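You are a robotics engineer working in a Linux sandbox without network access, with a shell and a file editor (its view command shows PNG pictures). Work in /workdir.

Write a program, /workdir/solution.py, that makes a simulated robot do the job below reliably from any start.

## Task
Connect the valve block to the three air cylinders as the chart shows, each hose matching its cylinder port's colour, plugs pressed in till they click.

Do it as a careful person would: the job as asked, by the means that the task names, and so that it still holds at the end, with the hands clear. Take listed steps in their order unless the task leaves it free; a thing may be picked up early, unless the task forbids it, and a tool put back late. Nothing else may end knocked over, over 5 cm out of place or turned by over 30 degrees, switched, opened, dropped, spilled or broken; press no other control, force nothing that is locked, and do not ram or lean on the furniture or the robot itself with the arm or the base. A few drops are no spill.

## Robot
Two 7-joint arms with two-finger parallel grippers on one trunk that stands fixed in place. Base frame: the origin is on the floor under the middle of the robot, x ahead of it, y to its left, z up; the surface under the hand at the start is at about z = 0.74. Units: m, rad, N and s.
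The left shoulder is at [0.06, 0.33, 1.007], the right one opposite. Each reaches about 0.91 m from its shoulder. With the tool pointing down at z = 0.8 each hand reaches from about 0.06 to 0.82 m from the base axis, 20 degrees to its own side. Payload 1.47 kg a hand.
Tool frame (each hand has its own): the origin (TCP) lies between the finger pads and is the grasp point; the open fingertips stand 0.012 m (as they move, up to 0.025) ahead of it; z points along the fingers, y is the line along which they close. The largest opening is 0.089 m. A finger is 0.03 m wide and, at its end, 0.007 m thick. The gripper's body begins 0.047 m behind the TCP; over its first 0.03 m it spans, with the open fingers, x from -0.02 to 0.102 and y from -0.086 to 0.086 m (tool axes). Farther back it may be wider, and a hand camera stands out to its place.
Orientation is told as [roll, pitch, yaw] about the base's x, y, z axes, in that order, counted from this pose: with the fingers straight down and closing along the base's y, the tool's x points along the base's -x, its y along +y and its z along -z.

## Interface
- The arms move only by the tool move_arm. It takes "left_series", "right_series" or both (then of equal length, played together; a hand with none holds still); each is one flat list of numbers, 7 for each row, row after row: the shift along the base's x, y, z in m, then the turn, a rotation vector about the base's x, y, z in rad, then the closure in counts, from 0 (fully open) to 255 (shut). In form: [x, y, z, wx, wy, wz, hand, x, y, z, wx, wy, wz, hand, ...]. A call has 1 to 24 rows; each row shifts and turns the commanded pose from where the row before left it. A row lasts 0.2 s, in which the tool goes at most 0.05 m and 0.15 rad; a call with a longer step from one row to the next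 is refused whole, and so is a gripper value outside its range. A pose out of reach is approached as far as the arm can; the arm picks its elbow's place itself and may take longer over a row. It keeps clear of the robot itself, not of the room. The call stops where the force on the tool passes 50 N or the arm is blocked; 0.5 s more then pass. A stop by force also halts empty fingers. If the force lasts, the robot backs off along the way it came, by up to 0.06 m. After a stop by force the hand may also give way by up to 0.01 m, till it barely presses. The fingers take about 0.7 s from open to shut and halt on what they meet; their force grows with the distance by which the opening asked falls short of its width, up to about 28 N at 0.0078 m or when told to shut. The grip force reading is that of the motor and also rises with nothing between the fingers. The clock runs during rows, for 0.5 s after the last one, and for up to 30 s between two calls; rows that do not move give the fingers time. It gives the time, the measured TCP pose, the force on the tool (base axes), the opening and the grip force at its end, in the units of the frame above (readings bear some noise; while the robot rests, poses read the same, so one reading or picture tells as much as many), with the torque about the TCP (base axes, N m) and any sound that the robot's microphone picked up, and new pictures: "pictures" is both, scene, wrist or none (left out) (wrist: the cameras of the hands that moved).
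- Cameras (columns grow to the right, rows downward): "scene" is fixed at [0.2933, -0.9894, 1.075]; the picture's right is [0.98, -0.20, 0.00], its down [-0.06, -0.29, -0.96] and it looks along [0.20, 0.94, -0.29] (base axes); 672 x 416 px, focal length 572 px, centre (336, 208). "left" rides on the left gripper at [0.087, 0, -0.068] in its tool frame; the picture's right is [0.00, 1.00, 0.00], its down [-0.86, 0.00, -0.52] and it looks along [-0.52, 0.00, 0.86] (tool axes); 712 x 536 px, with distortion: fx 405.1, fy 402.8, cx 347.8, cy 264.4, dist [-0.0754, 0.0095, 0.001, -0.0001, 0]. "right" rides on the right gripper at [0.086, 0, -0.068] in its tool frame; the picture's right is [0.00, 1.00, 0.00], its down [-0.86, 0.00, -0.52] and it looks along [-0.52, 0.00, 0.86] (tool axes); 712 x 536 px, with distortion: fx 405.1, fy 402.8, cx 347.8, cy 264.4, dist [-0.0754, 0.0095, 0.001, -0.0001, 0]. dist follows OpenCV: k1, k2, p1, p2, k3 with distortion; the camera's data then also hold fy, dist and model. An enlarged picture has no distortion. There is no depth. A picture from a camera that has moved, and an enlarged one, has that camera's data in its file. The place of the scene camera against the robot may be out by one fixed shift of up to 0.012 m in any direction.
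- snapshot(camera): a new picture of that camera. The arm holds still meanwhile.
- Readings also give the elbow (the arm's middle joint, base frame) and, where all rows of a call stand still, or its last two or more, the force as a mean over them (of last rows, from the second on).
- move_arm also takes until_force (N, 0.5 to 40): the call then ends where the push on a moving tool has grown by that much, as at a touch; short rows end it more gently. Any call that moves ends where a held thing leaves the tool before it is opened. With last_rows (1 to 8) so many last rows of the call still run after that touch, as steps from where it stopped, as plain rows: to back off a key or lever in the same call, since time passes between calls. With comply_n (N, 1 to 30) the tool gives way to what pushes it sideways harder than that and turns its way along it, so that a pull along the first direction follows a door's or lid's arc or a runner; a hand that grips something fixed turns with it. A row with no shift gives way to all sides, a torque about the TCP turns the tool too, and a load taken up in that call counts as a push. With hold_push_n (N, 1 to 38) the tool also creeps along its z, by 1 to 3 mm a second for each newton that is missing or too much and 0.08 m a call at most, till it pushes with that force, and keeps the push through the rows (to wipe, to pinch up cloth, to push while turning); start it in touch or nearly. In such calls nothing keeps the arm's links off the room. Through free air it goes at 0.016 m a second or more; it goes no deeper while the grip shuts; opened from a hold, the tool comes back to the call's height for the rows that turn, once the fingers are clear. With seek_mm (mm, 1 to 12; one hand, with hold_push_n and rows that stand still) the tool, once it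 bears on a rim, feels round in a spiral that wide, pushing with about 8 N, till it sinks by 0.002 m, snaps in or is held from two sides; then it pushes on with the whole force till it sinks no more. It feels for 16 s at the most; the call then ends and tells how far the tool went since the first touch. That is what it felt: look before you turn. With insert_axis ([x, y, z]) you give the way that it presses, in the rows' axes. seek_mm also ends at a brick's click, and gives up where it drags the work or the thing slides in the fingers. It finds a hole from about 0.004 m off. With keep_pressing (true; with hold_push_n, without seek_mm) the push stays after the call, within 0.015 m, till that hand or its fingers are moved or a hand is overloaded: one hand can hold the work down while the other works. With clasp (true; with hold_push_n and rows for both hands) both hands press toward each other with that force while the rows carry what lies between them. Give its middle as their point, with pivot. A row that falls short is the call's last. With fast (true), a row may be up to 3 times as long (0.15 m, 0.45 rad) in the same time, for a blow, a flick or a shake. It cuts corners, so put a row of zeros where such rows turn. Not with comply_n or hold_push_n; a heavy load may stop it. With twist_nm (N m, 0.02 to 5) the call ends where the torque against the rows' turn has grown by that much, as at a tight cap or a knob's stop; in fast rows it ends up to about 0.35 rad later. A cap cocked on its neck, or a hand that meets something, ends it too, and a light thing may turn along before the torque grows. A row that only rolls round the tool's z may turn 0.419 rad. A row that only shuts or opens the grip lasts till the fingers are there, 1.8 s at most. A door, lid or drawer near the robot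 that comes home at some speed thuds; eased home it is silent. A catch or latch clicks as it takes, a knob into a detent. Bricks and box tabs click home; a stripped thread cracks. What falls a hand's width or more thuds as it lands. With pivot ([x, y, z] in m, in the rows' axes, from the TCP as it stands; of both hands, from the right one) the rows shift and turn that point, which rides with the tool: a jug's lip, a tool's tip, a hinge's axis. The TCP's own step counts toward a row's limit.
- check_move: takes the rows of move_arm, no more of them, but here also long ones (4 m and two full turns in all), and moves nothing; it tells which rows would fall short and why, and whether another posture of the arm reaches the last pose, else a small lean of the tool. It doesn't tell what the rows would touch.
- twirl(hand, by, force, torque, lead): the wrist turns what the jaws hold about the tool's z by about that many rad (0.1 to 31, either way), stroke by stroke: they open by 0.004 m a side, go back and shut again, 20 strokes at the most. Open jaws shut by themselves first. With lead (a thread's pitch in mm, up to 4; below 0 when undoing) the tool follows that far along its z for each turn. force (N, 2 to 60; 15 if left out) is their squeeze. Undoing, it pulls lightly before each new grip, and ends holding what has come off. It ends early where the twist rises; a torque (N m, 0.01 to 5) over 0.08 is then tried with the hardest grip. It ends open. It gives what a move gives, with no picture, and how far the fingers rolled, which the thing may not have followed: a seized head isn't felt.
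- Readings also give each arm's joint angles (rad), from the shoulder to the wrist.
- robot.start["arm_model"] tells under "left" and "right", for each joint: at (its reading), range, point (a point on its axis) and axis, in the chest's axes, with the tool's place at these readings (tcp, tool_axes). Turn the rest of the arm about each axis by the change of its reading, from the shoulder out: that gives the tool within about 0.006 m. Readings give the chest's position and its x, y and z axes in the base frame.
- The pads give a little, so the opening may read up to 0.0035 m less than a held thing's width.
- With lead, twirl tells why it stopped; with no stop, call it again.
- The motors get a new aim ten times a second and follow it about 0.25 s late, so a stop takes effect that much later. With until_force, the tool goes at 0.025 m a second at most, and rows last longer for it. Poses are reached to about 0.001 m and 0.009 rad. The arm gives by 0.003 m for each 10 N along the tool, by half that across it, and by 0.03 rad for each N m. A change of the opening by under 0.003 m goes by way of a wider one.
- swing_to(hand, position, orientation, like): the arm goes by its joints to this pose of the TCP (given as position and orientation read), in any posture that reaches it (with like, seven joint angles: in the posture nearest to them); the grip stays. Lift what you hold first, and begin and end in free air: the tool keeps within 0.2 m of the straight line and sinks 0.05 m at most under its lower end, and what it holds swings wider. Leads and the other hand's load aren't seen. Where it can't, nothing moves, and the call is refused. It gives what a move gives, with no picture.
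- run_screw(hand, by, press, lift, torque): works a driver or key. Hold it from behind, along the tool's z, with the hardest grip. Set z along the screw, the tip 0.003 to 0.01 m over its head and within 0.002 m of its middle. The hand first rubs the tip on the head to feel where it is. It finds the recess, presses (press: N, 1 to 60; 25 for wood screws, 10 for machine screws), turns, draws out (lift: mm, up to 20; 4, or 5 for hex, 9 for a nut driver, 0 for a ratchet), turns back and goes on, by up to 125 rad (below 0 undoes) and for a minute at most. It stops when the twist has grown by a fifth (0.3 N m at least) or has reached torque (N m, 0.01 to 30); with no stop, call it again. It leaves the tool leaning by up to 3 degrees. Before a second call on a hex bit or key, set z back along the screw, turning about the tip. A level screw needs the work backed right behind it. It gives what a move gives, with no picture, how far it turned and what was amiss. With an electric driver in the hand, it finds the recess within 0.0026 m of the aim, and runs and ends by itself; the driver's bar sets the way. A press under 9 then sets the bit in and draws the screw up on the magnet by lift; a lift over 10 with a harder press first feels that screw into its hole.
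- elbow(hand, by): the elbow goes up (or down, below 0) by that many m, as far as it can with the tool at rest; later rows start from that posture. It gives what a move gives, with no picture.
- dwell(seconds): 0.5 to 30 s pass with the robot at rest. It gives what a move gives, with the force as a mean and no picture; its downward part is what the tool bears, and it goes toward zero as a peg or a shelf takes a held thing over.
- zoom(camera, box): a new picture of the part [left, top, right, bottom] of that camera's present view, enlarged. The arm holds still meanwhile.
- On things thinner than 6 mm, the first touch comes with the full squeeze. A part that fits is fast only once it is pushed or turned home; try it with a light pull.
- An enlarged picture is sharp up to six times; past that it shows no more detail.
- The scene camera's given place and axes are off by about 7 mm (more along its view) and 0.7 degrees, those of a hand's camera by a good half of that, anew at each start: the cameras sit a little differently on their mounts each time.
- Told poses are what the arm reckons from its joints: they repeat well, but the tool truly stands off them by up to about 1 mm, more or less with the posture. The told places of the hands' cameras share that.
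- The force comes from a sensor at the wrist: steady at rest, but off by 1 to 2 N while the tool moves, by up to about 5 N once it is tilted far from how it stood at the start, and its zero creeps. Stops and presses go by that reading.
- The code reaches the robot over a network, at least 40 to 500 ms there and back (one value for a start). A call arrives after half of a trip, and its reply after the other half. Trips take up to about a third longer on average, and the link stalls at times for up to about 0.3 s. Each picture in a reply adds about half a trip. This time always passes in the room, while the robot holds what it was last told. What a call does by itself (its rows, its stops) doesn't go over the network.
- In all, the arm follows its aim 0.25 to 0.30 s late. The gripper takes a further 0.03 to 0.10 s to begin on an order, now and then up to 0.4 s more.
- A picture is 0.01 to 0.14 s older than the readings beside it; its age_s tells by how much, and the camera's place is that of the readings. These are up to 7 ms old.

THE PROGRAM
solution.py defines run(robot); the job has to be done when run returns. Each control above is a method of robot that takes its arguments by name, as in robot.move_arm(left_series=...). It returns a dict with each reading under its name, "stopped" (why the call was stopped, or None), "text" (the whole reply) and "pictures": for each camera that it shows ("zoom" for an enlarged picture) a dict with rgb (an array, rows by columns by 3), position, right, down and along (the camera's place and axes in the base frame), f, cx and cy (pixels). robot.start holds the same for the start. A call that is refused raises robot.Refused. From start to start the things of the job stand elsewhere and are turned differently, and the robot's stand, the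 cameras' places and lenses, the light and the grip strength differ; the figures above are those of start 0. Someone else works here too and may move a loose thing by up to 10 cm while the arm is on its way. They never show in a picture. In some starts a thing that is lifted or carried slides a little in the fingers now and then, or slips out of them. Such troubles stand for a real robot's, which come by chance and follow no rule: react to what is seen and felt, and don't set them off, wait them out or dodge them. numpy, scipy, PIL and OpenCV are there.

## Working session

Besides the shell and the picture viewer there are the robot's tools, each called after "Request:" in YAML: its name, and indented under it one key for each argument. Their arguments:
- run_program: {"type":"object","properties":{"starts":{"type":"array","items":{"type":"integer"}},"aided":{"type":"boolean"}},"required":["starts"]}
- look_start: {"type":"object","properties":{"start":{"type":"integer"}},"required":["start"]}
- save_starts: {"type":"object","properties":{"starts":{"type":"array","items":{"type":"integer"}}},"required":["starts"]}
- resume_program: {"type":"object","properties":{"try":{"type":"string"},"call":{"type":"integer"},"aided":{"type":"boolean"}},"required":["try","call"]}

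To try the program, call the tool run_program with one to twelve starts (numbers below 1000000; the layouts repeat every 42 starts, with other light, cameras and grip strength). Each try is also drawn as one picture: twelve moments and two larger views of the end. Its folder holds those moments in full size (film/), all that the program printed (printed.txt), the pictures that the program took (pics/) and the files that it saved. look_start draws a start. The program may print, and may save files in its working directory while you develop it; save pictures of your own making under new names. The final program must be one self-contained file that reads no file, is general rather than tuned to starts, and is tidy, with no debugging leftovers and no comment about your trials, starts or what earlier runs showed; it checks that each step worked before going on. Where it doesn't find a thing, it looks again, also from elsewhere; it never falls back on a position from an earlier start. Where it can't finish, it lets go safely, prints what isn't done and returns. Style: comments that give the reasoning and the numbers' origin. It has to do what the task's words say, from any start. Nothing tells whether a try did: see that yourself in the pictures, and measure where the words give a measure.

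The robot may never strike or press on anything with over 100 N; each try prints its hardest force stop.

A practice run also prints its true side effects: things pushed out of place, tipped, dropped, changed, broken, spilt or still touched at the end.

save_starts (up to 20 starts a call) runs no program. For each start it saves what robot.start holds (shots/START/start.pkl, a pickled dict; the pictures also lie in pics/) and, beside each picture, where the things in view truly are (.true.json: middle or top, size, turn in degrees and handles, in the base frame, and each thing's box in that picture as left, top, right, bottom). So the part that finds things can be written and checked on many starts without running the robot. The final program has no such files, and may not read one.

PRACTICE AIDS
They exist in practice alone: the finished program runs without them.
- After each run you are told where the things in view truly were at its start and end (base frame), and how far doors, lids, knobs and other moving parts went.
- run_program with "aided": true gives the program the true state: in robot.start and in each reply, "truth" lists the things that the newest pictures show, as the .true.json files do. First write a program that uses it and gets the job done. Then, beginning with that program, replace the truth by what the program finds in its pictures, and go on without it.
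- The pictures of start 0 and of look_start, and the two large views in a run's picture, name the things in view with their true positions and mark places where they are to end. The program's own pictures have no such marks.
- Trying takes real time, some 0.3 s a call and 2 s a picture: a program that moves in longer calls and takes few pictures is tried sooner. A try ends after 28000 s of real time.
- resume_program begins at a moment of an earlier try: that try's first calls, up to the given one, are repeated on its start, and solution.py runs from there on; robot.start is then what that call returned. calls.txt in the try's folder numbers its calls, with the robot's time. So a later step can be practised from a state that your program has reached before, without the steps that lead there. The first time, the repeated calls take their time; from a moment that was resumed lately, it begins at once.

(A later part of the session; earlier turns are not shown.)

```bash
cd /workdir/dev; cat p/d_arm.py
```

```text
# ---------------------------------------------------------------- moving the arms

class Link:
    """The robot's controls, with the latest readings kept at hand."""

    def __init__(self, robot):
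        self.robot, self.readings = robot, dict(robot.start)

    def call(self, control, **arguments):
        try:
            reply = getattr(self.robot, control)(**arguments)
        except self.robot.Refused as refusal:
            raise Refusal(f"{control} was refused: {refusal}") from None
        self.readings.update(reply)
        return reply


class Arm:
    """One arm. Its postures are worked out and checked here, because long runs of rows let the
    elbow drift down toward the table."""

    # The weights keep the elbow up (joint 3) and the wrist unflipped (joints 5 and 7).
    POSTURE = np.array([0, 0, 1.0, 0, 0.25, 0, 0.1])
    LINK_RADII = np.array([0.075] * 4 + [0.06] * 3 + [0.05] * 2)
    CORNERS = np.array([corner for box in hand_boxes(0.03) for corner in itertools.product(*box.T)])

    def __init__(self, link, room, name):
        self.link, self.room, self.name = link, room, name
        self.side = 1 if name == "left" else -1
        start = link.robot.start
        model, chest = start["arm_model"][name], np.array(start["chest position"])
        self.at = np.array(model["at"])
        self.low, self.high = np.array(model["range"]).T
        self.points, self.axes = np.array(model["point"]) + chest, unit(model["axis"])
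        self.tool = np.array(model["tcp"]) + chest, np.array(model["tool_axes"]).T
        self.closure, self.snags = 0, 0
        self.camera, self.other = Camera(), None
        self.chance = np.random.default_rng(0)

    def reading(self, name):
        return np.array(self.link.readings[f"{self.name}_{name}"], float)

    def pose(self):
        angles = Rotation.from_euler("xyz", self.reading("orientation"))
        told = self.reading("position"), angles.as_matrix() @ DOWN
        return corrected(told, self.screws(self.joints()), self.camera.error[6:13])

    def screws(self, joints):
        """For each joint, how the last link turns and shifts per radian."""
        _, points, axes = self.forward(joints)
        return np.hstack([axes, np.cross(points, axes)])

    def joints(self):
        return self.reading("joint angles")

    def force(self):
        return self.reading("contact_force")

    def width(self):
        return float(self.reading("gripper_width"))

    def forward(self, joints):
        """The tool's pose and each joint's point and axis at these angles."""
        spin, shift, points, axes = np.eye(3), np.zeros(3), [], []
        for point, axis, angle in zip(self.points, self.axes, joints - self.at):
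            points.append(spin @ point + shift)
            axes.append(spin @ axis)
            step = turn(axes[-1] * angle)
            spin, shift = step @ spin, step @ (shift - points[-1]) + points[-1]
        return (spin @ self.tool[0] + shift, spin @ self.tool[1]), np.array(points), np.array(axes)

    def solve(self, pose, seed=None):
        """Joint angles for the pose by damped least squares, or None if it is out of reach."""
        wrist = pose[0] - 0.25 * pose[1][:, 2] - self.points[0]
        if norm(wrist) > 0.74:
            return None
        if seed is None:
            heading = np.arctan2(wrist[1], wrist[0]) * self.axes[0, 2]
            seed = np.array([heading, 0.3, 0, 1.9, 0, 0.5, 0])
        joints = seed
        for count in range(50):
            (position, axes), points, joint_axes = self.forward(joints)
            error = np.concatenate([pose[0] - position,
                                    0.3 * cv2.Rodrigues(pose[1] @ axes.T)[0].ravel()])
            jacobian = np.vstack([np.cross(joint_axes, position - points).T, 0.3 * joint_axes.T])
            damping = max(1e-3 * 0.6 ** count, 1e-6)
            step = np.linalg.solve(jacobian.T @ jacobian + damping * np.diag(self.POSTURE + 0.5),
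                                   jacobian.T @ error - damping * self.POSTURE * joints)
            size = np.abs(step).max()
            joints = np.clip(joints + step * min(1, 0.4 / max(size, 1e-9)),
                             self.low + 0.12, self.high - 0.12)
            if count > 10 and size < 5e-3:
                break
        return joints if norm(error) < 1e-3 else None

    def shapes(self, path):
        """For many postures at once: the tool's positions and axes, and the middles of spheres
        (LINK_RADII) that hold the arm from its elbow to the flange."""
        path = np.reshape(path, (-1, 7))
        spin, shift, points = np.eye(3)[None], np.zeros((1, 3)), []
        for point, axis, angles in zip(self.points, self.axes, (path - self.at).T):
            points.append(spin @ point + shift)
            spin = spin @ Rotation.from_rotvec(np.outer(angles, axis)).as_matrix()
            shift = points[-1] - spin @ point
        position, axes = spin @ self.tool[0] + shift, spin @ self.tool[1]
        back = [position - behind * axes[..., 2] for behind in (0.24, 0.19)]
        return position, axes, np.stack([*np.linspace(points[3], points[4], 7), *back], 1)

    def link_gaps(self, middles):
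        """The room left between the links and the fixed things, for each posture."""
        return (self.room.gaps(middles).reshape(len(middles), -1) - self.LINK_RADII).min(1)

    def gaps(self, position, axes, middles):
        """The room left between this arm and the fixed things or the other arm."""
        hand = position[:, None] + self.CORNERS @ axes.transpose(0, 2, 1)
        fixed = np.minimum(self.room.gaps(hand).reshape(len(hand), -1).min(1),
                           self.link_gaps(middles))
        posts = norm(hand_spheres(position, axes)[:, :, None] - self.room.posts).min(2, initial=9)
        fixed = np.minimum(fixed, (posts - HAND_RADII).min(1) - BARREL_R)
        other = self.other.shapes(self.other.joints())
        theirs = np.concatenate([other[2], hand_spheres(*other[:2])], 1)[0]
        mine = np.concatenate([middles, hand_spheres(position, axes)], 1)
        radii = np.append(self.LINK_RADII, HAND_RADII)
        apart = norm(mine[:, :, None] - theirs) - radii[:, None] - radii
        return np.minimum(fixed, apart.min((1, 2)) - 0.02)

    def path_cost(self, path, wish):
        """What speaks against swinging through these postures; 100 or more forbids it."""
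        legs = [np.linspace(a, b, 2 + int(np.abs(b - a).max() / 0.05)) for a, b in zip(path, path[1:])]
        position, axes, middles = self.shapes(np.concatenate(legs))
        gaps = self.gaps(position, axes, middles)
        # No nearer to anything than at the two ends, and in between 0.03 m off if possible.
        least = min(0.012, gaps[0] - 0.003, gaps[-1] - 0.003)
        lengths = np.append(0, norm(np.diff(position, axis=0)) + 0.002)
        cost = 100 * (gaps.min() < least) + lengths @ (1 + 200 * np.maximum(0.03 - gaps, 0))
        cost += 0.05 * sum(np.abs(b - a).max() + 1 for a, b in zip(path, path[1:]))
        cost += lengths @ self.room.brushing(position, axes, middles)
        # A swing may stray 0.2 m from the straight line and sink 0.05 m under its lower end.
        for leg in np.split(position, np.cumsum([len(leg) for leg in legs[:-1]], dtype=int)):
            astray = norm(leg[:, None] - np.linspace(leg[0], leg[-1], 20)).min(1).max()
            cost += 100 * (astray > 0.18 or leg[:, 2].min() < leg[[0, -1], 2].min() - 0.04)
        return cost + (lengths @ wish(position, axes) if wish else 0)

    def stops(self, corners, joints, pace):
        """Postures that lead the tool through the corners to these joint angles, or None.

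        The tool turns as it would in a single swing: early with a pace under 1, else late."""
        start, stops = self.joints(), []
        line = np.array([self.forward(start)[0][0], *corners, self.forward(joints)[0][0]])
        way = np.cumsum(norm(np.diff(line, axis=0)) + 0.01)
        for corner, share in zip(corners, (way / way[-1]) ** pace):
            seed = start + share * (joints - start)
            stops.append(self.solve((corner, self.forward(seed)[0][1]), seed))
            if stops[-1] is None:
                return None
        return stops + [joints]

    def route(self, joints, via, wish):
        """The postures on the way that costs least: straight, or with a corner near each end.

        The corners are drawn, up and back along the fingers, and the best ones varied."""
        start, chance = self.joints(), self.chance
        ends = self.forward(start)[0], self.forward(joints)[0]
        direct = norm(ends[1][0] - ends[0][0]) + 0.05 * np.abs(joints - start).max()
        least, best, corners = 100 if via else self.path_cost([start, joints], wish), [joints], None
        for count in range(200):
            if least < (1.3 * direct + 0.15 + 0.003 * count if count < 90 else 100):
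                break
            if corners is not None and count > 30 and count % 3:
                tried = corners + chance.normal(0, 0.02, (2, 3))
            else:
                tried = np.array([position + chance.uniform() * (
                    chance.uniform(0, 0.25) * Z - chance.uniform(0, 0.2) * axes[:, 2]
                    + chance.normal(0, 0.06, 3)) for position, axes in ends])
            stops = self.stops([tried[0], *via, tried[1]], joints, chance.lognormal(0, 0.5))
            cost = 999 if stops is None else self.path_cost([start, *stops], wish)
            if cost < least:
                least, best, corners = cost, stops, tried
        if least >= 100:
            raise Refusal(f"the {self.name} arm has no free way there")
        return best

    def travel(self, joints, via=(), wish=None):
        """Go to that posture, by way of the given points, if any.

        A swing stops only at 50 N, which can tear a hose off its plug. So a hand that holds
        a hose, or is near standing ones, feels its way by slow rows."""
        for stop in self.route(joints, via, wish):
            start = self.joints()
            length = norm(np.diff(self.shapes(np.linspace(start, stop, 5))[0], axis=0)).sum()
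            pieces = np.linspace(start, stop, 2 + int(max(length / 0.15, np.abs(stop - start).max() / 0.7)))
            felt = [self.holds() or self.room.brushing(*self.shapes(np.linspace(a, b, 5))).max() > 2
                    for a, b in zip(pieces, pieces[1:])]
            for piece, now, then in zip(pieces[1:], felt, felt[1:] + [True]):
                if now:
                    self.feel(piece)
                elif then:
                    self.swing(piece)
        self.snags = 0

    def feel(self, joints):
        """Go to a posture near by, unless something pulls. A hand that is caught again and again
        may pull harder: a plug leaves its port at 9 N and can be put back."""
        start, limit = self.pose(), min(8 + 3 * self.snags, 25)
        if self.slide(*self.forward(joints)[0], until_force=limit)["stopped"]:
            self.snags += 1
            self.slide(*start, until_force=limit)
            raise Trouble(f"the {self.name} hand is held back by a hose")
        if np.abs(self.joints() - joints).max() > 0.25:
            self.swing(joints)

    def swing(self, joints, halvings=3):
        """The robot refuses some swings that turn the wrist far: these go in parts, or by rows."""
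        pose = self.forward(joints)[0]
        position, axes = corrected(pose, self.screws(joints), -self.camera.error[6:13])
        angles = Rotation.from_matrix(axes @ DOWN).as_euler("xyz")
        try:
            reply = self.link.call("swing_to", hand=self.name, position=position.tolist(),
                                   orientation=angles.tolist(), like=joints.tolist())
        except Refusal:
            if halvings and np.abs(joints - self.joints()).max() > 0.3:
                self.swing((self.joints() + joints) / 2, halvings - 1)
                return self.swing(joints, halvings - 1)
            reply = self.slide(*pose, until_force=8)
        if reply["stopped"] or norm(self.pose()[0] - pose[0]) > 0.01:
            raise Trouble(f"the {self.name} arm was stopped on its way")

    def rows(self, rows, **options):
        series = [float(v) for row in rows for v in (*row, self.closure)]
        return self.link.call("move_arm", **{f"{self.name}_series": series}, **options)

    def slide(self, position, axes=None, step=0.02, **options):
        """A short straight move by rows."""
        here, now = self.pose()
        change = np.concatenate([position - here, turn_between(now, now if axes is None else axes)])
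        count = int(np.clip(np.ceil(max(norm(change[:3]) / step, norm(change[3:]) / 0.1)), 1, 24))
        return self.rows([change / count] * count, **options)

    def grip(self, width):
        """Open to that width (0.089 m over 255 counts, less steep near shut) or, with 0, shut."""
        self.closure = int(np.clip(round(255 - width / 0.00034), 0, 255))
        self.rows([np.zeros(6)])

    def holds(self):
        """Whether the shut fingers have something between them; a hose reads 0.003 m or more."""
        return self.closure == 255 and self.width() > 0.0015

    def park(self):
        """Up and to the side, out of the other arm's way."""
        pose = np.array([0.30, 0.36 * self.side, 1.10]), leaning(0, 0)
        if norm(self.pose()[0] - pose[0]) > 0.02:
            self.travel(self.solve(pose))

    def viewpoints(self, points, count, distances, lowest=45, known=0.0, blockers=NO_SPHERES):
        """Postures from which the camera places the points best.

        A view fixes a point across its line of sight, the better the nearer it is. Among drawn
        poses, at these distances and at least that many degrees above the points, the one is
        taken each time that shrinks the points' ellipsoids of doubt most."""
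        poses, news = [], []
        hand = [(self.other.pose(), self.other.width())]
        for _ in range(500 if len(points) > 12 else 1200):
            target = points[self.chance.integers(len(points), size=4)].mean(0)
            rise = np.degrees(np.arcsin(self.chance.uniform(np.sin(np.radians(lowest)), 1)))
            away = about(Z, self.chance.uniform(-180, 180)) @ about(Y, -rise) @ X
            eye = target + self.chance.uniform(*distances) * away
            pose = Camera.pose(eye, target, self.chance.uniform(-100, 100))
            if (self.room.gaps(pose[0]) < 0.05 or norm(pose[0] - self.points[0]) > 0.95
                    or pose[0][0] < 0.22 or self.side * pose[0][1] < -0.3):     # near the trunk
                continue
            rays, far = unit(points - eye), norm(points - eye)
            seen = Camera.shows(pose, points) & (self.room.reach(eye, rays, hand) > far - 0.005)
            offsets = blockers[:, :3] - eye
            along = np.clip(rays @ offsets.T, 0, far[:, None])
            seen &= (np.sum(offsets ** 2, 1) - 2 * along * (rays @ offsets.T) + along ** 2
                     > blockers[:, 3] ** 2).all(1)
            poses.append(pose)
            news.append((np.eye(3) - rays[:, None] * rays[:, :, None])
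                        * (seen / far ** 2)[:, None, None])
        news, chosen, solved = np.array(news), [], {}
        known = known + np.eye(3) * 0.1 / np.mean(distances) ** 2 + np.zeros((len(points), 1, 1))
        for _ in range(count if poses else 0):
            gains = (np.linalg.slogdet(known + news)[1] - np.linalg.slogdet(known)[1]).mean(1)
            here, options = chosen[-1] if chosen else self.joints(), []
            for index in np.argsort(-gains)[:(gains > 0).sum()]:
                if index not in solved:
                    solved[index] = self.free_posture(poses[index])
                if solved[index] is not None:
                    effort = np.abs(solved[index] - here).max() + self.POSTURE @ solved[index] ** 2
                    options.append((np.log(gains[index]) - 0.07 * effort, index))
                if len(options) == 10:
                    break
            if not options:
                break
            index = max(options)[1]
            chosen.append(solved[index])
            known, news[index] = known + news[index], 0
        return chosen

    def free_posture(self, pose, brushing=False):
        """Joint angles for the pose if they leave 0.03 m of room all round, else None."""
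        joints = self.solve(pose)
        if joints is None:
            return None
        shapes = self.shapes(joints)
        free = self.gaps(*shapes)[0] > 0.03 and (brushing or not self.room.brushing(*shapes)[0])
        return joints if free else None

    def tour(self, viewpoints, point=None, radius=None):
        """Pictures from the viewpoints, the nearest first; enlarged round a point, if given."""
        views, viewpoints = [], list(viewpoints)
        while viewpoints:
            viewpoints.sort(key=lambda stop: -np.abs(stop - self.joints()).max())
            try:
                self.travel(viewpoints.pop())
            except Trouble:
                continue                    # the other viewpoints may do
            views.append(self.close_up(point, radius) if radius else self.picture())
        return views

    def view(self, picture):
        hands = [(arm.pose(), arm.width()) for arm in (self, self.other)]
        view = View(picture, self.camera, self.pose()[1], self.screws(self.joints()), hands)
        return view.shade(self.room)

    def picture(self):
        return self.view(self.link.call("snapshot", camera=self.name)["pictures"][self.name])

    def close_up(self, point, radius):
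        """An enlarged picture of what lies within that radius of the point."""
        lens = self.link.robot.start["pictures"][self.name]
        right, down, depth = Camera.slopes(self.pose(), point)
        half = np.clip(lens["f"] * radius / depth, 45, 260) * np.array([4 / 3, 1])
        middle = np.array([lens["cx"], lens["cy"]]) + lens["f"] * np.array([right, down])
        middle = np.clip(middle, half, lens["rgb"].shape[1::-1] - half)
        box = [int(v) for v in (*(middle - half), *(middle + half))]
        return self.view(self.link.call("zoom", camera=self.name, box=box)["pictures"]["zoom"])
```

```bash
cd /workdir/dev; cat p/g_plan.py
```

```text
# ---------------------------------------------------------------- choosing grips and approaches

OPENING = 0.026                 # 6 mm of play on each side of a barrel
OUTLINE = hand_points(OPENING)
ANGLES = (56, 62, 68)           # between fingers and pin: with less the hand's body meets the hose,
#                                 with more it meets the fixture once the plug is upright
BEHIND = 0.0035                 # the pads keep off this much of the barrel, to let it go home
BITES = (0.009, 0.0072, 0.0056, 0.004)      # 0.0056 is the most that the table allows
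HOVER = 0.02                    # height of the pin's tip over its port before the last descent
HOLDING, LATCH = 0.006, 0.009   # depths of the pin: the port holds it, it meets the latch
# Aims round a port, along and across the hand. The chamfer catches a pin from 1.3 mm off, and
# the camera that watches from the side is least sure across.
SEARCH = np.array([(0, 0, 0), (0, 2, 0), (0, -2, 0), (2, 0, 0), (-2, 0, 0), (0, 4, 0), (0, -4, 0)]) / 1000


def gripping(plug, angle, roll, behind, bite):
    """The tool's pose for a grip on the barrel.

    The tool leans back over the hose so that its z makes the angle with the pin, and is rolled
    round the plug. The pads' leading corner lies that far behind the barrel's face, and their
    lowest corner reaches by the bite past the barrel's axis."""
    way = plug.way
    up = about(way, roll) @ unit(Z + 1e-3 * X - way * (way @ (Z + 1e-3 * X)))
    cos, sin = np.cos(np.radians(angle)), np.sin(np.radians(angle))
    x, z = -sin * way - cos * up, cos * way - sin * up
    corner = plug.at(PIN_L + behind) + (max(0.030 * cos, 0) - bite) * up
    return corner + 0.015 * x - 0.025 * z, np.array([x, np.cross(z, x), z]).T


def crowding(pose, width, spheres):
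    """How deep (m) the hand stands in the spheres."""
    if not len(spheres):
        return 0.0
    return max(0.0, (spheres[:, 3] - hand_gaps(pose, width, spheres[:, :3]).min(1)).max())


def grips(arm, plug, angles, behind, bites, solid, soft):
    """The free grips on a plug as (cost, pose, joints 0.05 m above it), the best first.

    Solid spheres (plugs) may not be met; soft ones (hoses) may be brushed, but not pinched.
    The first angle is the one wished for; the bite is the first that keeps the pads clear."""
    solid, soft = (s[norm(s[:, :3] - plug.tip) < 0.3] for s in (solid, soft))
    both, found = np.concatenate([solid, soft]), []
    for angle, roll in itertools.product(angles, range(-180, 180, 15)):
        for bite in bites:
            pose = position, axes = gripping(plug, angle, roll, behind, bite)
            if axes[2, 2] < -0.45 and arm.room.gaps(position + OUTLINE @ axes.T).min() > 0.001:
                break
        else:
            continue
        above = [(position + height * Z, axes) for height in (0, 0.012, 0.025, 0.05)]
        if any(crowding(p, OPENING, solid) > 0.001 for p in above):
            continue
        if any(arm.room.gaps(p + OUTLINE @ axes.T).min() < 0.001 for p, _ in above[1:]):
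            continue
        # What lies between the pads' faces would be taken along.
        local = np.abs((both[:, :3] - position) @ axes - (0, 0, 0.004)) - (.015, OPENING / 2, .021)
        if (both[:, 3] - local.max(1)).max(initial=0) > 0.001:
            continue
        joints = arm.solve(pose)
        high = None if joints is None else arm.solve(above[-1], joints)
        if high is None or arm.link_gaps(arm.shapes([joints, high])[2]).min() < 0.005:
            continue
        cost = (abs(angle - angles[0]) / 20 + abs(axes[2, 1]) + 1.0 * (bite == bites[-1])
                + 60 * crowding(pose, OPENING, soft)
                + 200 * crowding(pose, OPENING, soft[norm(soft[:, :3] - position) < 0.04]))
        found.append((cost, pose, high))
    return sorted(found, key=lambda grip: grip[0])


def in_hand(colour, angle):
    """A plug in the tool frame, as the usual grip at that angle holds it."""
    plug = Plug(colour, np.zeros(3), X)
    return plug.seen_from(gripping(plug, angle, 0, BEHIND, 0.0056))


def centred(held):
    """A held plug moved into the middle plane between the pads, as closing them does."""
    return Plug(held.colour, held.tip * (1, 0, 1), held.way * (1, 0, 1))


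def upright(held, tip, azimuth):
    """The tool's pose that stands the held plug upright with its tip there."""
    axes = leaning(azimuth, np.degrees(np.arctan2(-held.way[0], held.way[2])))
    return tip - axes @ held.tip, axes


def entries(arm, held, key, solid, soft, azimuths=range(-90, 91, 10), depth=PIN_L):
    """The free ways into a port as (cost, azimuth, joints at the outer point), the best first.

    The hand comes in like a spear from the outer point, so that it parts standing hoses
    and can leave the same way."""
    port, found = arm.room.ports[key], []
    for azimuth in azimuths:
        back = -about(Z, azimuth) @ X
        outer = port + HOVER * Z + (0.05 if key[0] == "valve" else 0.11) * (back + 0.4 * Z)
        tips = [port - depth * Z, port + HOVER * Z, (port + HOVER * Z + outer) / 2, outer]
        poses = [upright(held, tip, azimuth) for tip in tips]
        pins = np.linspace(tips[1], outer, 12)
        body = OUTLINE[OUTLINE[:, 2] < -0.02]
        gap = arm.room.gaps(poses[0][0] + body @ poses[0][1].T).min()
        if len(solid):
            gap = min(gap, (norm(pins[:, None] - solid[:, :3]) - solid[:, 3]).min() - BARREL_R,
                      *((hand_gaps(pose, OPENING, solid[:, :3]).min(1) - solid[:, 3]).min()
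                        for pose in poses))
        low = arm.solve(poses[0]) if gap > 0.002 else None
        joints = None if low is None else arm.solve(poses[-1], low)
        if joints is None or np.abs(joints - low).max() > 0.9:
            continue
        if arm.link_gaps(arm.shapes([low, joints])[2]).min() < 0.005:
            continue
        brushed = sum((hand_gaps(pose, OPENING, soft[:, :3]).min(1) < 0.008).sum() for pose in poses)
        wanted = -arm.side * (10 if key[0] == "valve" else 40)
        cost = 150 * max(0.012 - gap, 0) + 0.02 * brushed + abs(azimuth - wanted) / 100
        cost += 0.3 * np.abs(joints - low).max() + 0.5 * abs(low[2])
        found.append((cost, azimuth, joints))
    return sorted(found, key=lambda entry: entry[0])


def level(held, goal):
    """The tool's pose that lays the held plug like the goal, fingers as steep as they can be."""
    def frame(way, down):
        side = unit(np.cross(way, down))
        return np.array([way, side, np.cross(way, side)]).T

    axes = frame(goal.way, -Z) @ frame(held.way, Z).T
    position = goal.tip - axes @ held.tip
    lowest = (position + OUTLINE @ axes.T)[:, 2].min()
    return position + max(TABLE + 0.002 - lowest, 0) * Z, axes


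def resting_places(arm, colour, reach, anchor, others):
    """Places for a plug on the arm's side of the table where it can take it up again, the best
    first. The hose is held at that reach behind the plug's tip; the anchor is the port that
    holds its other end, if any; others are spheres to keep away from."""
    room, places = arm.room, []
    for _ in range(1000):
        tip = room.place(arm.chance.uniform(-0.04, 0.18), arm.side * arm.chance.uniform(0.17, 0.48),
                         TABLE + BARREL_R)
        if anchor is None:
            twist = arm.chance.uniform(-110, 110)
            way, cost = about(Z, twist) @ -X, abs(twist) / 80
        else:
            # A hose lies slack, and stays put, if its plug points away at about 0.27 m.
            out, twist = (tip - anchor) * (1, 1, 0), arm.chance.uniform(-50, 50)
            way, cost = about(Z, twist) @ unit(out), ((norm(out) - 0.27) / 0.05) ** 2 + abs(twist) / 60
        plug = Plug(colour, tip, way)
        line = plug.at(np.array([0, 0.02, 0.04, 0.07, 0.11, max(reach, 0.11)])) + 0.02 * Z
        free = min(norm(line[:3, None] - others[:, :3]).min(initial=9), 0.06)
        clear = min(room.gaps(line + 0.01 * Z).min(), 0.035)
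        # A released plug springs aside, so the wrist should have 0.1 m of its reach to spare.
        stretch = norm(plug.at(max(reach, 0.17)) + 0.21 * Z - arm.points[0]) - 0.62
        places.append((cost + 80 * (0.06 - free) + 200 * (0.035 - clear) + 40 * max(stretch, 0), plug))
    for _, plug in sorted(places, key=lambda place: place[0])[:250]:
        position, axes = gripping(plug, ANGLES[0], 0, BEHIND, 0.0056)
        if arm.free_posture((position + 0.04 * Z, axes), brushing=True) is not None:
            yield plug
```

```bash
cd /workdir/dev; sed -n 1,330p p/h_job.py
```

```text
# ---------------------------------------------------------------- the job

class Job:
    """Looks, takes the one step that is due, and looks again, till the chart is met."""

    def __init__(self, robot):
        link, self.room = Link(robot), Room()
        left, right = Arm(link, self.room, "left"), Arm(link, self.room, "right")
        left.other, right.other = right, left
        self.arms = {"blue": left, "red": right}    # each takes the hoses that lie on its side
        self.wanted = []                    # the chart's hoses as (colour, first port, second port)
        self.seated = {}                    # the colour of the plug that has clicked into a port
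        self.hoses = {colour: [] for colour in COLOURS}
        self.views = {}                     # of each colour whose hoses were not touched since
        self.cleared = 0                    # how often a hose was lifted off the fixture
        self.fumbles = 0                    # how many grips on a plug have failed in a row
        self.tries = collections.Counter()  # for each port, the steps spent on a hose's second end

    # ------------------------------------------------------------ the survey

    def first_sight(self, sights, read):
        """Try each (eye, target) with either hand till the picture can be read."""
        for (eye, target), arm, azimuth in itertools.product(sights, self.arms.values(), (0, 25, -25)):
            pose = Camera.pose(np.array(eye), np.array(target), azimuth)
            try:
                arm.other.park()
                joints = arm.free_posture(pose)
                if joints is not None:
                    arm.travel(joints)
                    view = arm.picture()
                    return view, read(view)
            except Trouble:
                continue
        raise Trouble("the valve block or the chart was not found")

    def survey(self):
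        """Find the fixture and the chart, calibrate both cameras on the ports, read the chart."""
        room = self.room
        room.clear()
        for arm in self.arms.values():
            arm.grip(OPENING)
        _, place = self.first_sight([((x, y, 1.22), (x + 0.08, y, PORT_Z))
                                     for y in (0.05, 0.2, -0.1) for x in (0.52, 0.42)], find_fixture)
        room.add_fixture(*place)
        room.add_box((0.27, -2, 0), (2, 2, 1.02))       # the chart stands somewhere in here
        chart_view, chart = self.first_sight(
            [(room.place(x, y, 1.15), room.place(0.36, y, 0.87))
             for x in (0.0, 0.06) for y in (0.08, -0.08, 0.24)], Chart)
        self.furnish(place, chart)
        ports, views = np.array(list(room.ports.values())), []
        for arm in self.arms.values():
            # Near and far views tell a camera's shift from its turn.
            arm.other.park()
            views += arm.tour(arm.viewpoints(ports, 5, (0.2, 0.27), 50)
                              + arm.viewpoints(ports, 3, (0.38, 0.48)))
        place = calibrate(views, place)
        chart_view.aim()
        chart = Chart(chart_view)
        self.furnish(place, chart)
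        order = chart.cylinder_order(views, room)
        lines = [(colour, valve, order[cylinder]) for colour, valve, cylinder in chart.hoses]
        # Each arm serves the ports that are farthest from it first, while the way is still free.
        # Of a hose's two ports the nearer comes first, so that its other plug stays on the table.
        lines.sort(key=lambda line: (self.arms[line[0]].side * PORTS[line[0], line[2]][1],
                                     COLOURS.index(line[0])))
        self.wanted = [(colour, *sorted([("valve", valve), (colour, cylinder)],
                                        key=lambda key: -self.arms[colour].side * PORTS[key][1]))
                       for colour, valve, cylinder in lines]

    def furnish(self, place, chart):
        self.room.clear()
        self.room.add_fixture(*place)
        self.room.add_chart(chart.corner, chart.axes, chart.WIDTH, chart.HEIGHT)

    # ------------------------------------------------------------ looking at the hoses

    def all_hoses(self):
        return [hose for colour in COLOURS for hose in self.hoses[colour]]

    def hose_at(self, key):
        return next((hose for hose in self.hoses[self.seated[key]] if key in hose.ports), None)

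    def field(self, side):
        """Points over that side of the table and in the space where connected hoses arch."""
        table = itertools.product(np.linspace(-.13, .33, 8), side * np.linspace(.04, .53, 9), [.75])
        arches = itertools.product((-.02, .08, .18), (-.12, 0, .12), (.81, .88, .95))
        points = np.array([self.room.place(*point) for point in (*table, *arches)])
        return points[self.room.gaps(points) > 0.005]

    def look(self, colour):
        """Find the hoses of that colour, with more views for as long as something is unclear."""
        arm = self.arms[colour]
        arm.other.park()
        known = [hose.course[::6] for hose in self.hoses[colour]]
        views = arm.tour(arm.viewpoints(np.concatenate([self.field(arm.side)] + known), 6, (.38, .52)))
        earlier = self.hoses[colour]
        for attempt in range(3):
            self.note_empty_ports(views)
            seated = self.standing_plugs(colour)
            loose = find_plugs(views, self.room, colour, seated)[:7 - len(seated)]
            hoses = find_hoses(views, self.room, seated + loose,
                               lambda first, second: self.expected(first, second, earlier))
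            unclear = [hose for hose in hoses if len(hose.plugs) < 2 or (hose.ports and hose.margin < 8)]
            pressing = len(hoses) < 3 or any(hose.ports for hose in unclear)
            if attempt == 2 or not (pressing or (unclear and attempt == 0)):
                break
            if len(hoses) < 3:
                arm = arm if attempt == 0 else arm.other
                arm.other.park()
                views += arm.tour(arm.viewpoints(self.field(arm.side), 4, (0.4, 0.55)))
            else:
                points = np.concatenate([self.whereabouts(hose) for hose in unclear])
                middle = (points.min(0) + points.max(0)) / 2
                views += arm.tour(arm.viewpoints(points, 3, (0.28, 0.45), 35),
                                  middle, norm(points - middle).max() + 0.02)
        self.hoses[colour], self.views[colour] = hoses, views
        # The same views show how the connected hoses of the other colour stand by now.
        other = COLOURS[1 - COLOURS.index(colour)]
        if other not in self.views:
            arches = find_hoses(views, self.room, self.standing_plugs(other),
                                lambda first, second: self.expected(first, second, []))
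            self.hoses[other] = arches + [hose for hose in self.hoses[other] if not hose.ports]
        self.note_obstacles()

    def whereabouts(self, hose):
        """Points along a hose and, if a plug is missing, round where its course ends."""
        around = hose.course[-1] + np.random.default_rng(0).normal(0, 0.03, (40, 3))
        around = around[self.room.gaps(around) > 0.003] if len(hose.plugs) < 2 else around[:0]
        return np.concatenate([hose.course[::5], around[:15]])

    def standing_plugs(self, colour):
        return [standing(self.room, colour, key) for key in self.seated if self.seated[key] == colour]

    def note_empty_ports(self, views):
        """A plug has come out again if it is not seen while the port's hole is."""
        for key, colour in list(self.seated.items()):
            if rise_in_port(views, self.room, colour, key)[1] > 1.5 and sum(
                    np.isfinite(port_pixel(view, key[0], self.room.ports[key])[0]) for view in views) > 1:
                del self.seated[key]

    def note_obstacles(self):
        points = np.concatenate([np.zeros((0, 3))] + [hose.course[::2] for hose in self.all_hoses()])
        self.room.hoses = points[points[:, 2] > PORT_Z + 0.015]
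        self.room.posts = np.reshape([self.room.ports[key] + BARREL_L * Z for key in self.seated],
                                     (-1, 3))

    def expected(self, first, second, earlier):
        """What speaks for two plugs sharing a hose apart from the pictures, in units of cost."""
        if first.port or second.port:
            return 12 * any({first.port, second.port} == set(line[1:]) for line in self.wanted)
        for hose in earlier:
            if sum(norm(plug.tip - old.tip) < 0.006 for plug in (first, second) for old in hose.plugs) == 2:
                return min(hose.margin, 12)
        # A hose that has not been used lies in a U with its plugs side by side.
        apart = first.middle() - second.middle()
        return 6 * (first.way @ second.way > 0.98 and abs(norm(apart) - 0.047) < 0.006
                    and abs(apart @ first.way) < 0.008)

    def obstacles(self, hose=None, plug=None, point=None):
        """The plugs and the hoses as spheres, less what is to be gripped: the plug, and its
        hose round the point. Without a point, all that is loose of that hose is left out."""
        solid = [p.spheres() for colour in COLOURS for p in self.standing_plugs(colour)]
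        soft = [NO_SPHERES]
        for other in self.all_hoses():
            if other is not hose or point is not None:
                solid += [p.spheres() for p in other.plugs if p is not plug and not p.port]
                spheres = other.spheres()
                soft.append(spheres[norm(spheres[:, :3] - point) > 0.04] if other is hose else spheres)
        return np.concatenate([NO_SPHERES] + solid), np.concatenate(soft)

    # ------------------------------------------------------------ deciding

    def missing(self):
        """The chart's hoses that are not in yet, or whose two plugs are not of one hose."""
        def crossed(first, second):
            hose = self.hose_at(first) if self.seated[first] in self.views else None
            return hose and second not in hose.ports and len(hose.plugs) == 2 and hose.margin > 8

        return [(colour, first, second) for colour, first, second in self.wanted
                if first not in self.seated or second not in self.seated or crossed(first, second)]

    def step(self):
        """Do the next thing; True once all is done and has been seen to be so."""
        if not self.wanted:
            return self.survey()
        missing = self.missing()
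        for colour in COLOURS:
            due = not missing or colour == missing[0][0] or not self.hoses[colour]
            if due and colour not in self.views:
                return self.look(colour)
        if not missing:
            return self.check_seats()
        colour, first, second = missing[0]
        for hose in self.all_hoses():
            if not hose.ports and self.cleared < 6 and self.lies_on_fixture(hose):
                if hose.colour not in self.views:
                    return self.look(hose.colour)
                self.cleared += 1
                return self.shift(hose, hose.plugs[0], HOSE_L / 2)
        if first in self.seated and second in self.seated:
            return self.pull_out(second)
        if second in self.seated:
            first, second = second, first
        if first in self.seated:
            hose = self.hose_at(first)
            if len(hose.ports) == 2:
                return self.pull_out(next(key for key in hose.ports if key != first))
            self.tries[second] += 1
            if len(hose.plugs) < 2 or self.tries[second] > 5:
                del self.tries[second]      # the free end is not to be had: begin this hose anew
                return self.pull_out(first, again=True)
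            return self.connect([(hose, next(plug for plug in hose.plugs if not plug.port))], second)
        ends = [(hose, plug) for hose in self.hoses[colour] if not hose.ports for plug in hose.plugs]
        if not ends:
            del self.views[colour]
            raise Trouble(f"no loose {colour} hose was found")
        return self.connect(ends, first)

    def lies_on_fixture(self, hose):
        ports = np.array(list(self.room.ports.values()))
        points = np.concatenate([hose.course] + [plug.spheres()[:, :3] for plug in hose.plugs])
        return norm(points[points[:, 2] > PORT_Z - 0.004][:, None] - ports).min(initial=9) < 0.03

    def connect(self, ends, key):
        """Bring the best of these ends (hose, plug) into the port, or else to a better place."""
        colour, side = ends[0][0].colour, self.arms[ends[0][0].colour].side

        def awkward(end):
            # A hose on top of it would be carried off, and those nearer the fixture be swept up.
            hose, plug = end
            return (4 * sum(hose.lies_under(other) for other in self.all_hoses())
                    + 8 * side * self.room.local(plug.tip)[1] + 3 * (len(hose.plugs) < 2)
                    + 6 * side * self.room.local(hose.course)[:, 1].mean())

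        options = []
        for arm, extra in ((self.arms[colour], 0), (self.arms[colour].other, 2.5)):
            angles = [angle for angle in ANGLES
                      if entries(arm, in_hand(colour, angle), key, *self.obstacles(ends[0][0]))]
            for hose, plug in ends:
                found = grips(arm, plug, angles, BEHIND, BITES, *self.obstacles(hose, plug, plug.at(.04)))
                options += [(awkward((hose, plug)) + extra + cost, arm, hose, plug, pose, joints)
                            for cost, pose, joints in found[:3]]
            if options:
                break
        best = min(ends, key=awkward)
        # A little chance keeps a grip that fails from being tried again and again.
        option = min(options, key=lambda option: option[0] + arm.chance.uniform(0, 0.2), default=None)
        if option is None or option[0] > awkward(best) + 4 or self.fumbles >= 2:
            self.fumbles = 0
            return self.shift(*best, 0.03)
        _, arm, hose, plug, pose, joints = option
        self.fumbles += 1
        held = self.take_plug(arm, plug, pose, joints)
        self.fumbles = 0
        self.deliver(arm, hose, held, key)

    # ------------------------------------------------------------ handling

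    def take_plug(self, arm, plug, pose, joints):
        """Grip and lift a loose plug, after a last look; gives it in the tool frame."""
        views = self.views.pop(plug.colour)
        arm.other.park()
        arm.travel(joints)
        near = arm.close_up(plug.middle(), 0.04)
        fresh = fit_plug(views + [near] * 3, plug, sinking(self.room), 0.001, 0.05)
        if plug_misfit([near], plug.colour, fresh.tip[None], fresh.way[None])[0, 0] > 1.6:
            raise Trouble("the plug is no longer where it was")
        fresh = levelled(fresh)
        spin = turn(np.cross(plug.way, fresh.way))
        position, axes = fresh.middle() + spin @ (pose[0] - plug.middle()), spin @ pose[1]
        position[2] += max(0.001 - self.room.gaps(position + OUTLINE @ axes.T).min(), 0)
        self.close_on(arm, position, axes)
        if abs(arm.width() - 2 * BARREL_R) > 0.003:
            arm.grip(OPENING)
            raise Trouble("the fingers did not close on the barrel")
        held = fresh.seen_from(arm.pose())
        arm.slide(arm.pose()[0] + 0.05 * Z, until_force=8)
        return centred(held)

    def close_on(self, arm, position, axes):
        arm.slide(position + 0.02 * Z, axes)
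        arm.slide(position, axes, step=0.005, until_force=7)
        if norm(arm.pose()[0] - position) > 0.004:
            raise Trouble("the fingers met something on their way down")
        arm.grip(0)

    def carry(self, arm, held, anchor, joints):
        """Bring the hand with a held end to that posture.

        A hose that a port holds has to stay within its reach. A loose one is first drawn up over
        the middle of its side of the table. That frees it from its neighbours and sets its other
        plug down away from the table's edge and from the piston rods, under which it would jam.
        The hand comes down again before it nears the fixture, so as not to drag that plug along."""
        def wish(position, axes):
            tip, tail = (position + axes @ held.at(behind) for behind in (0, 0.08))
            cost = 100 * np.maximum(0.05 - self.room.gaps(tip), 0)
            cost += 400 * np.maximum(0.03 - norm(tip[:, None] - self.room.posts).min(1, initial=9), 0)
            if anchor is not None:
                cost += 600 * np.maximum(norm(tail - anchor - 0.07 * Z) - 0.26, 0)
            return cost

        side, via = self.arms[held.colour].side, []
        if anchor is None:
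            via.append(self.room.place(arm.chance.uniform(0.08, 0.12), 0.3 * side, 1.1))
            if side * self.room.local(arm.forward(joints)[0][0])[1] < 0.16:
                via.append(self.room.place(0.0, 0.24 * side, 0.89))
        if arm.holds():
            arm.travel(joints, via, wish)
        if not arm.holds():
            raise Trouble("the hose slipped out of the fingers")

    def anchor(self, hose):
        """The place of the port that holds the other end of a hose in the hand, if any."""
        return next((self.room.ports[key] for key in hose.ports if key in self.seated), None)

    def deliver(self, arm, hose, held, key):
        """Press the held plug into the port; if that fails, lay it down for a new grip."""
        self.forget(hose)
        try:
            found = entries(arm, held, key, *self.obstacles())
            if not found:
                raise Trouble("there is no way into the port with this grip")
            _, azimuth, joints = found[0]
            self.carry(arm, held, self.anchor(hose), joints)
            self.press_in(arm, held, key, azimuth)
        except Trouble:
            if arm.holds():
                arm.other.park()
```

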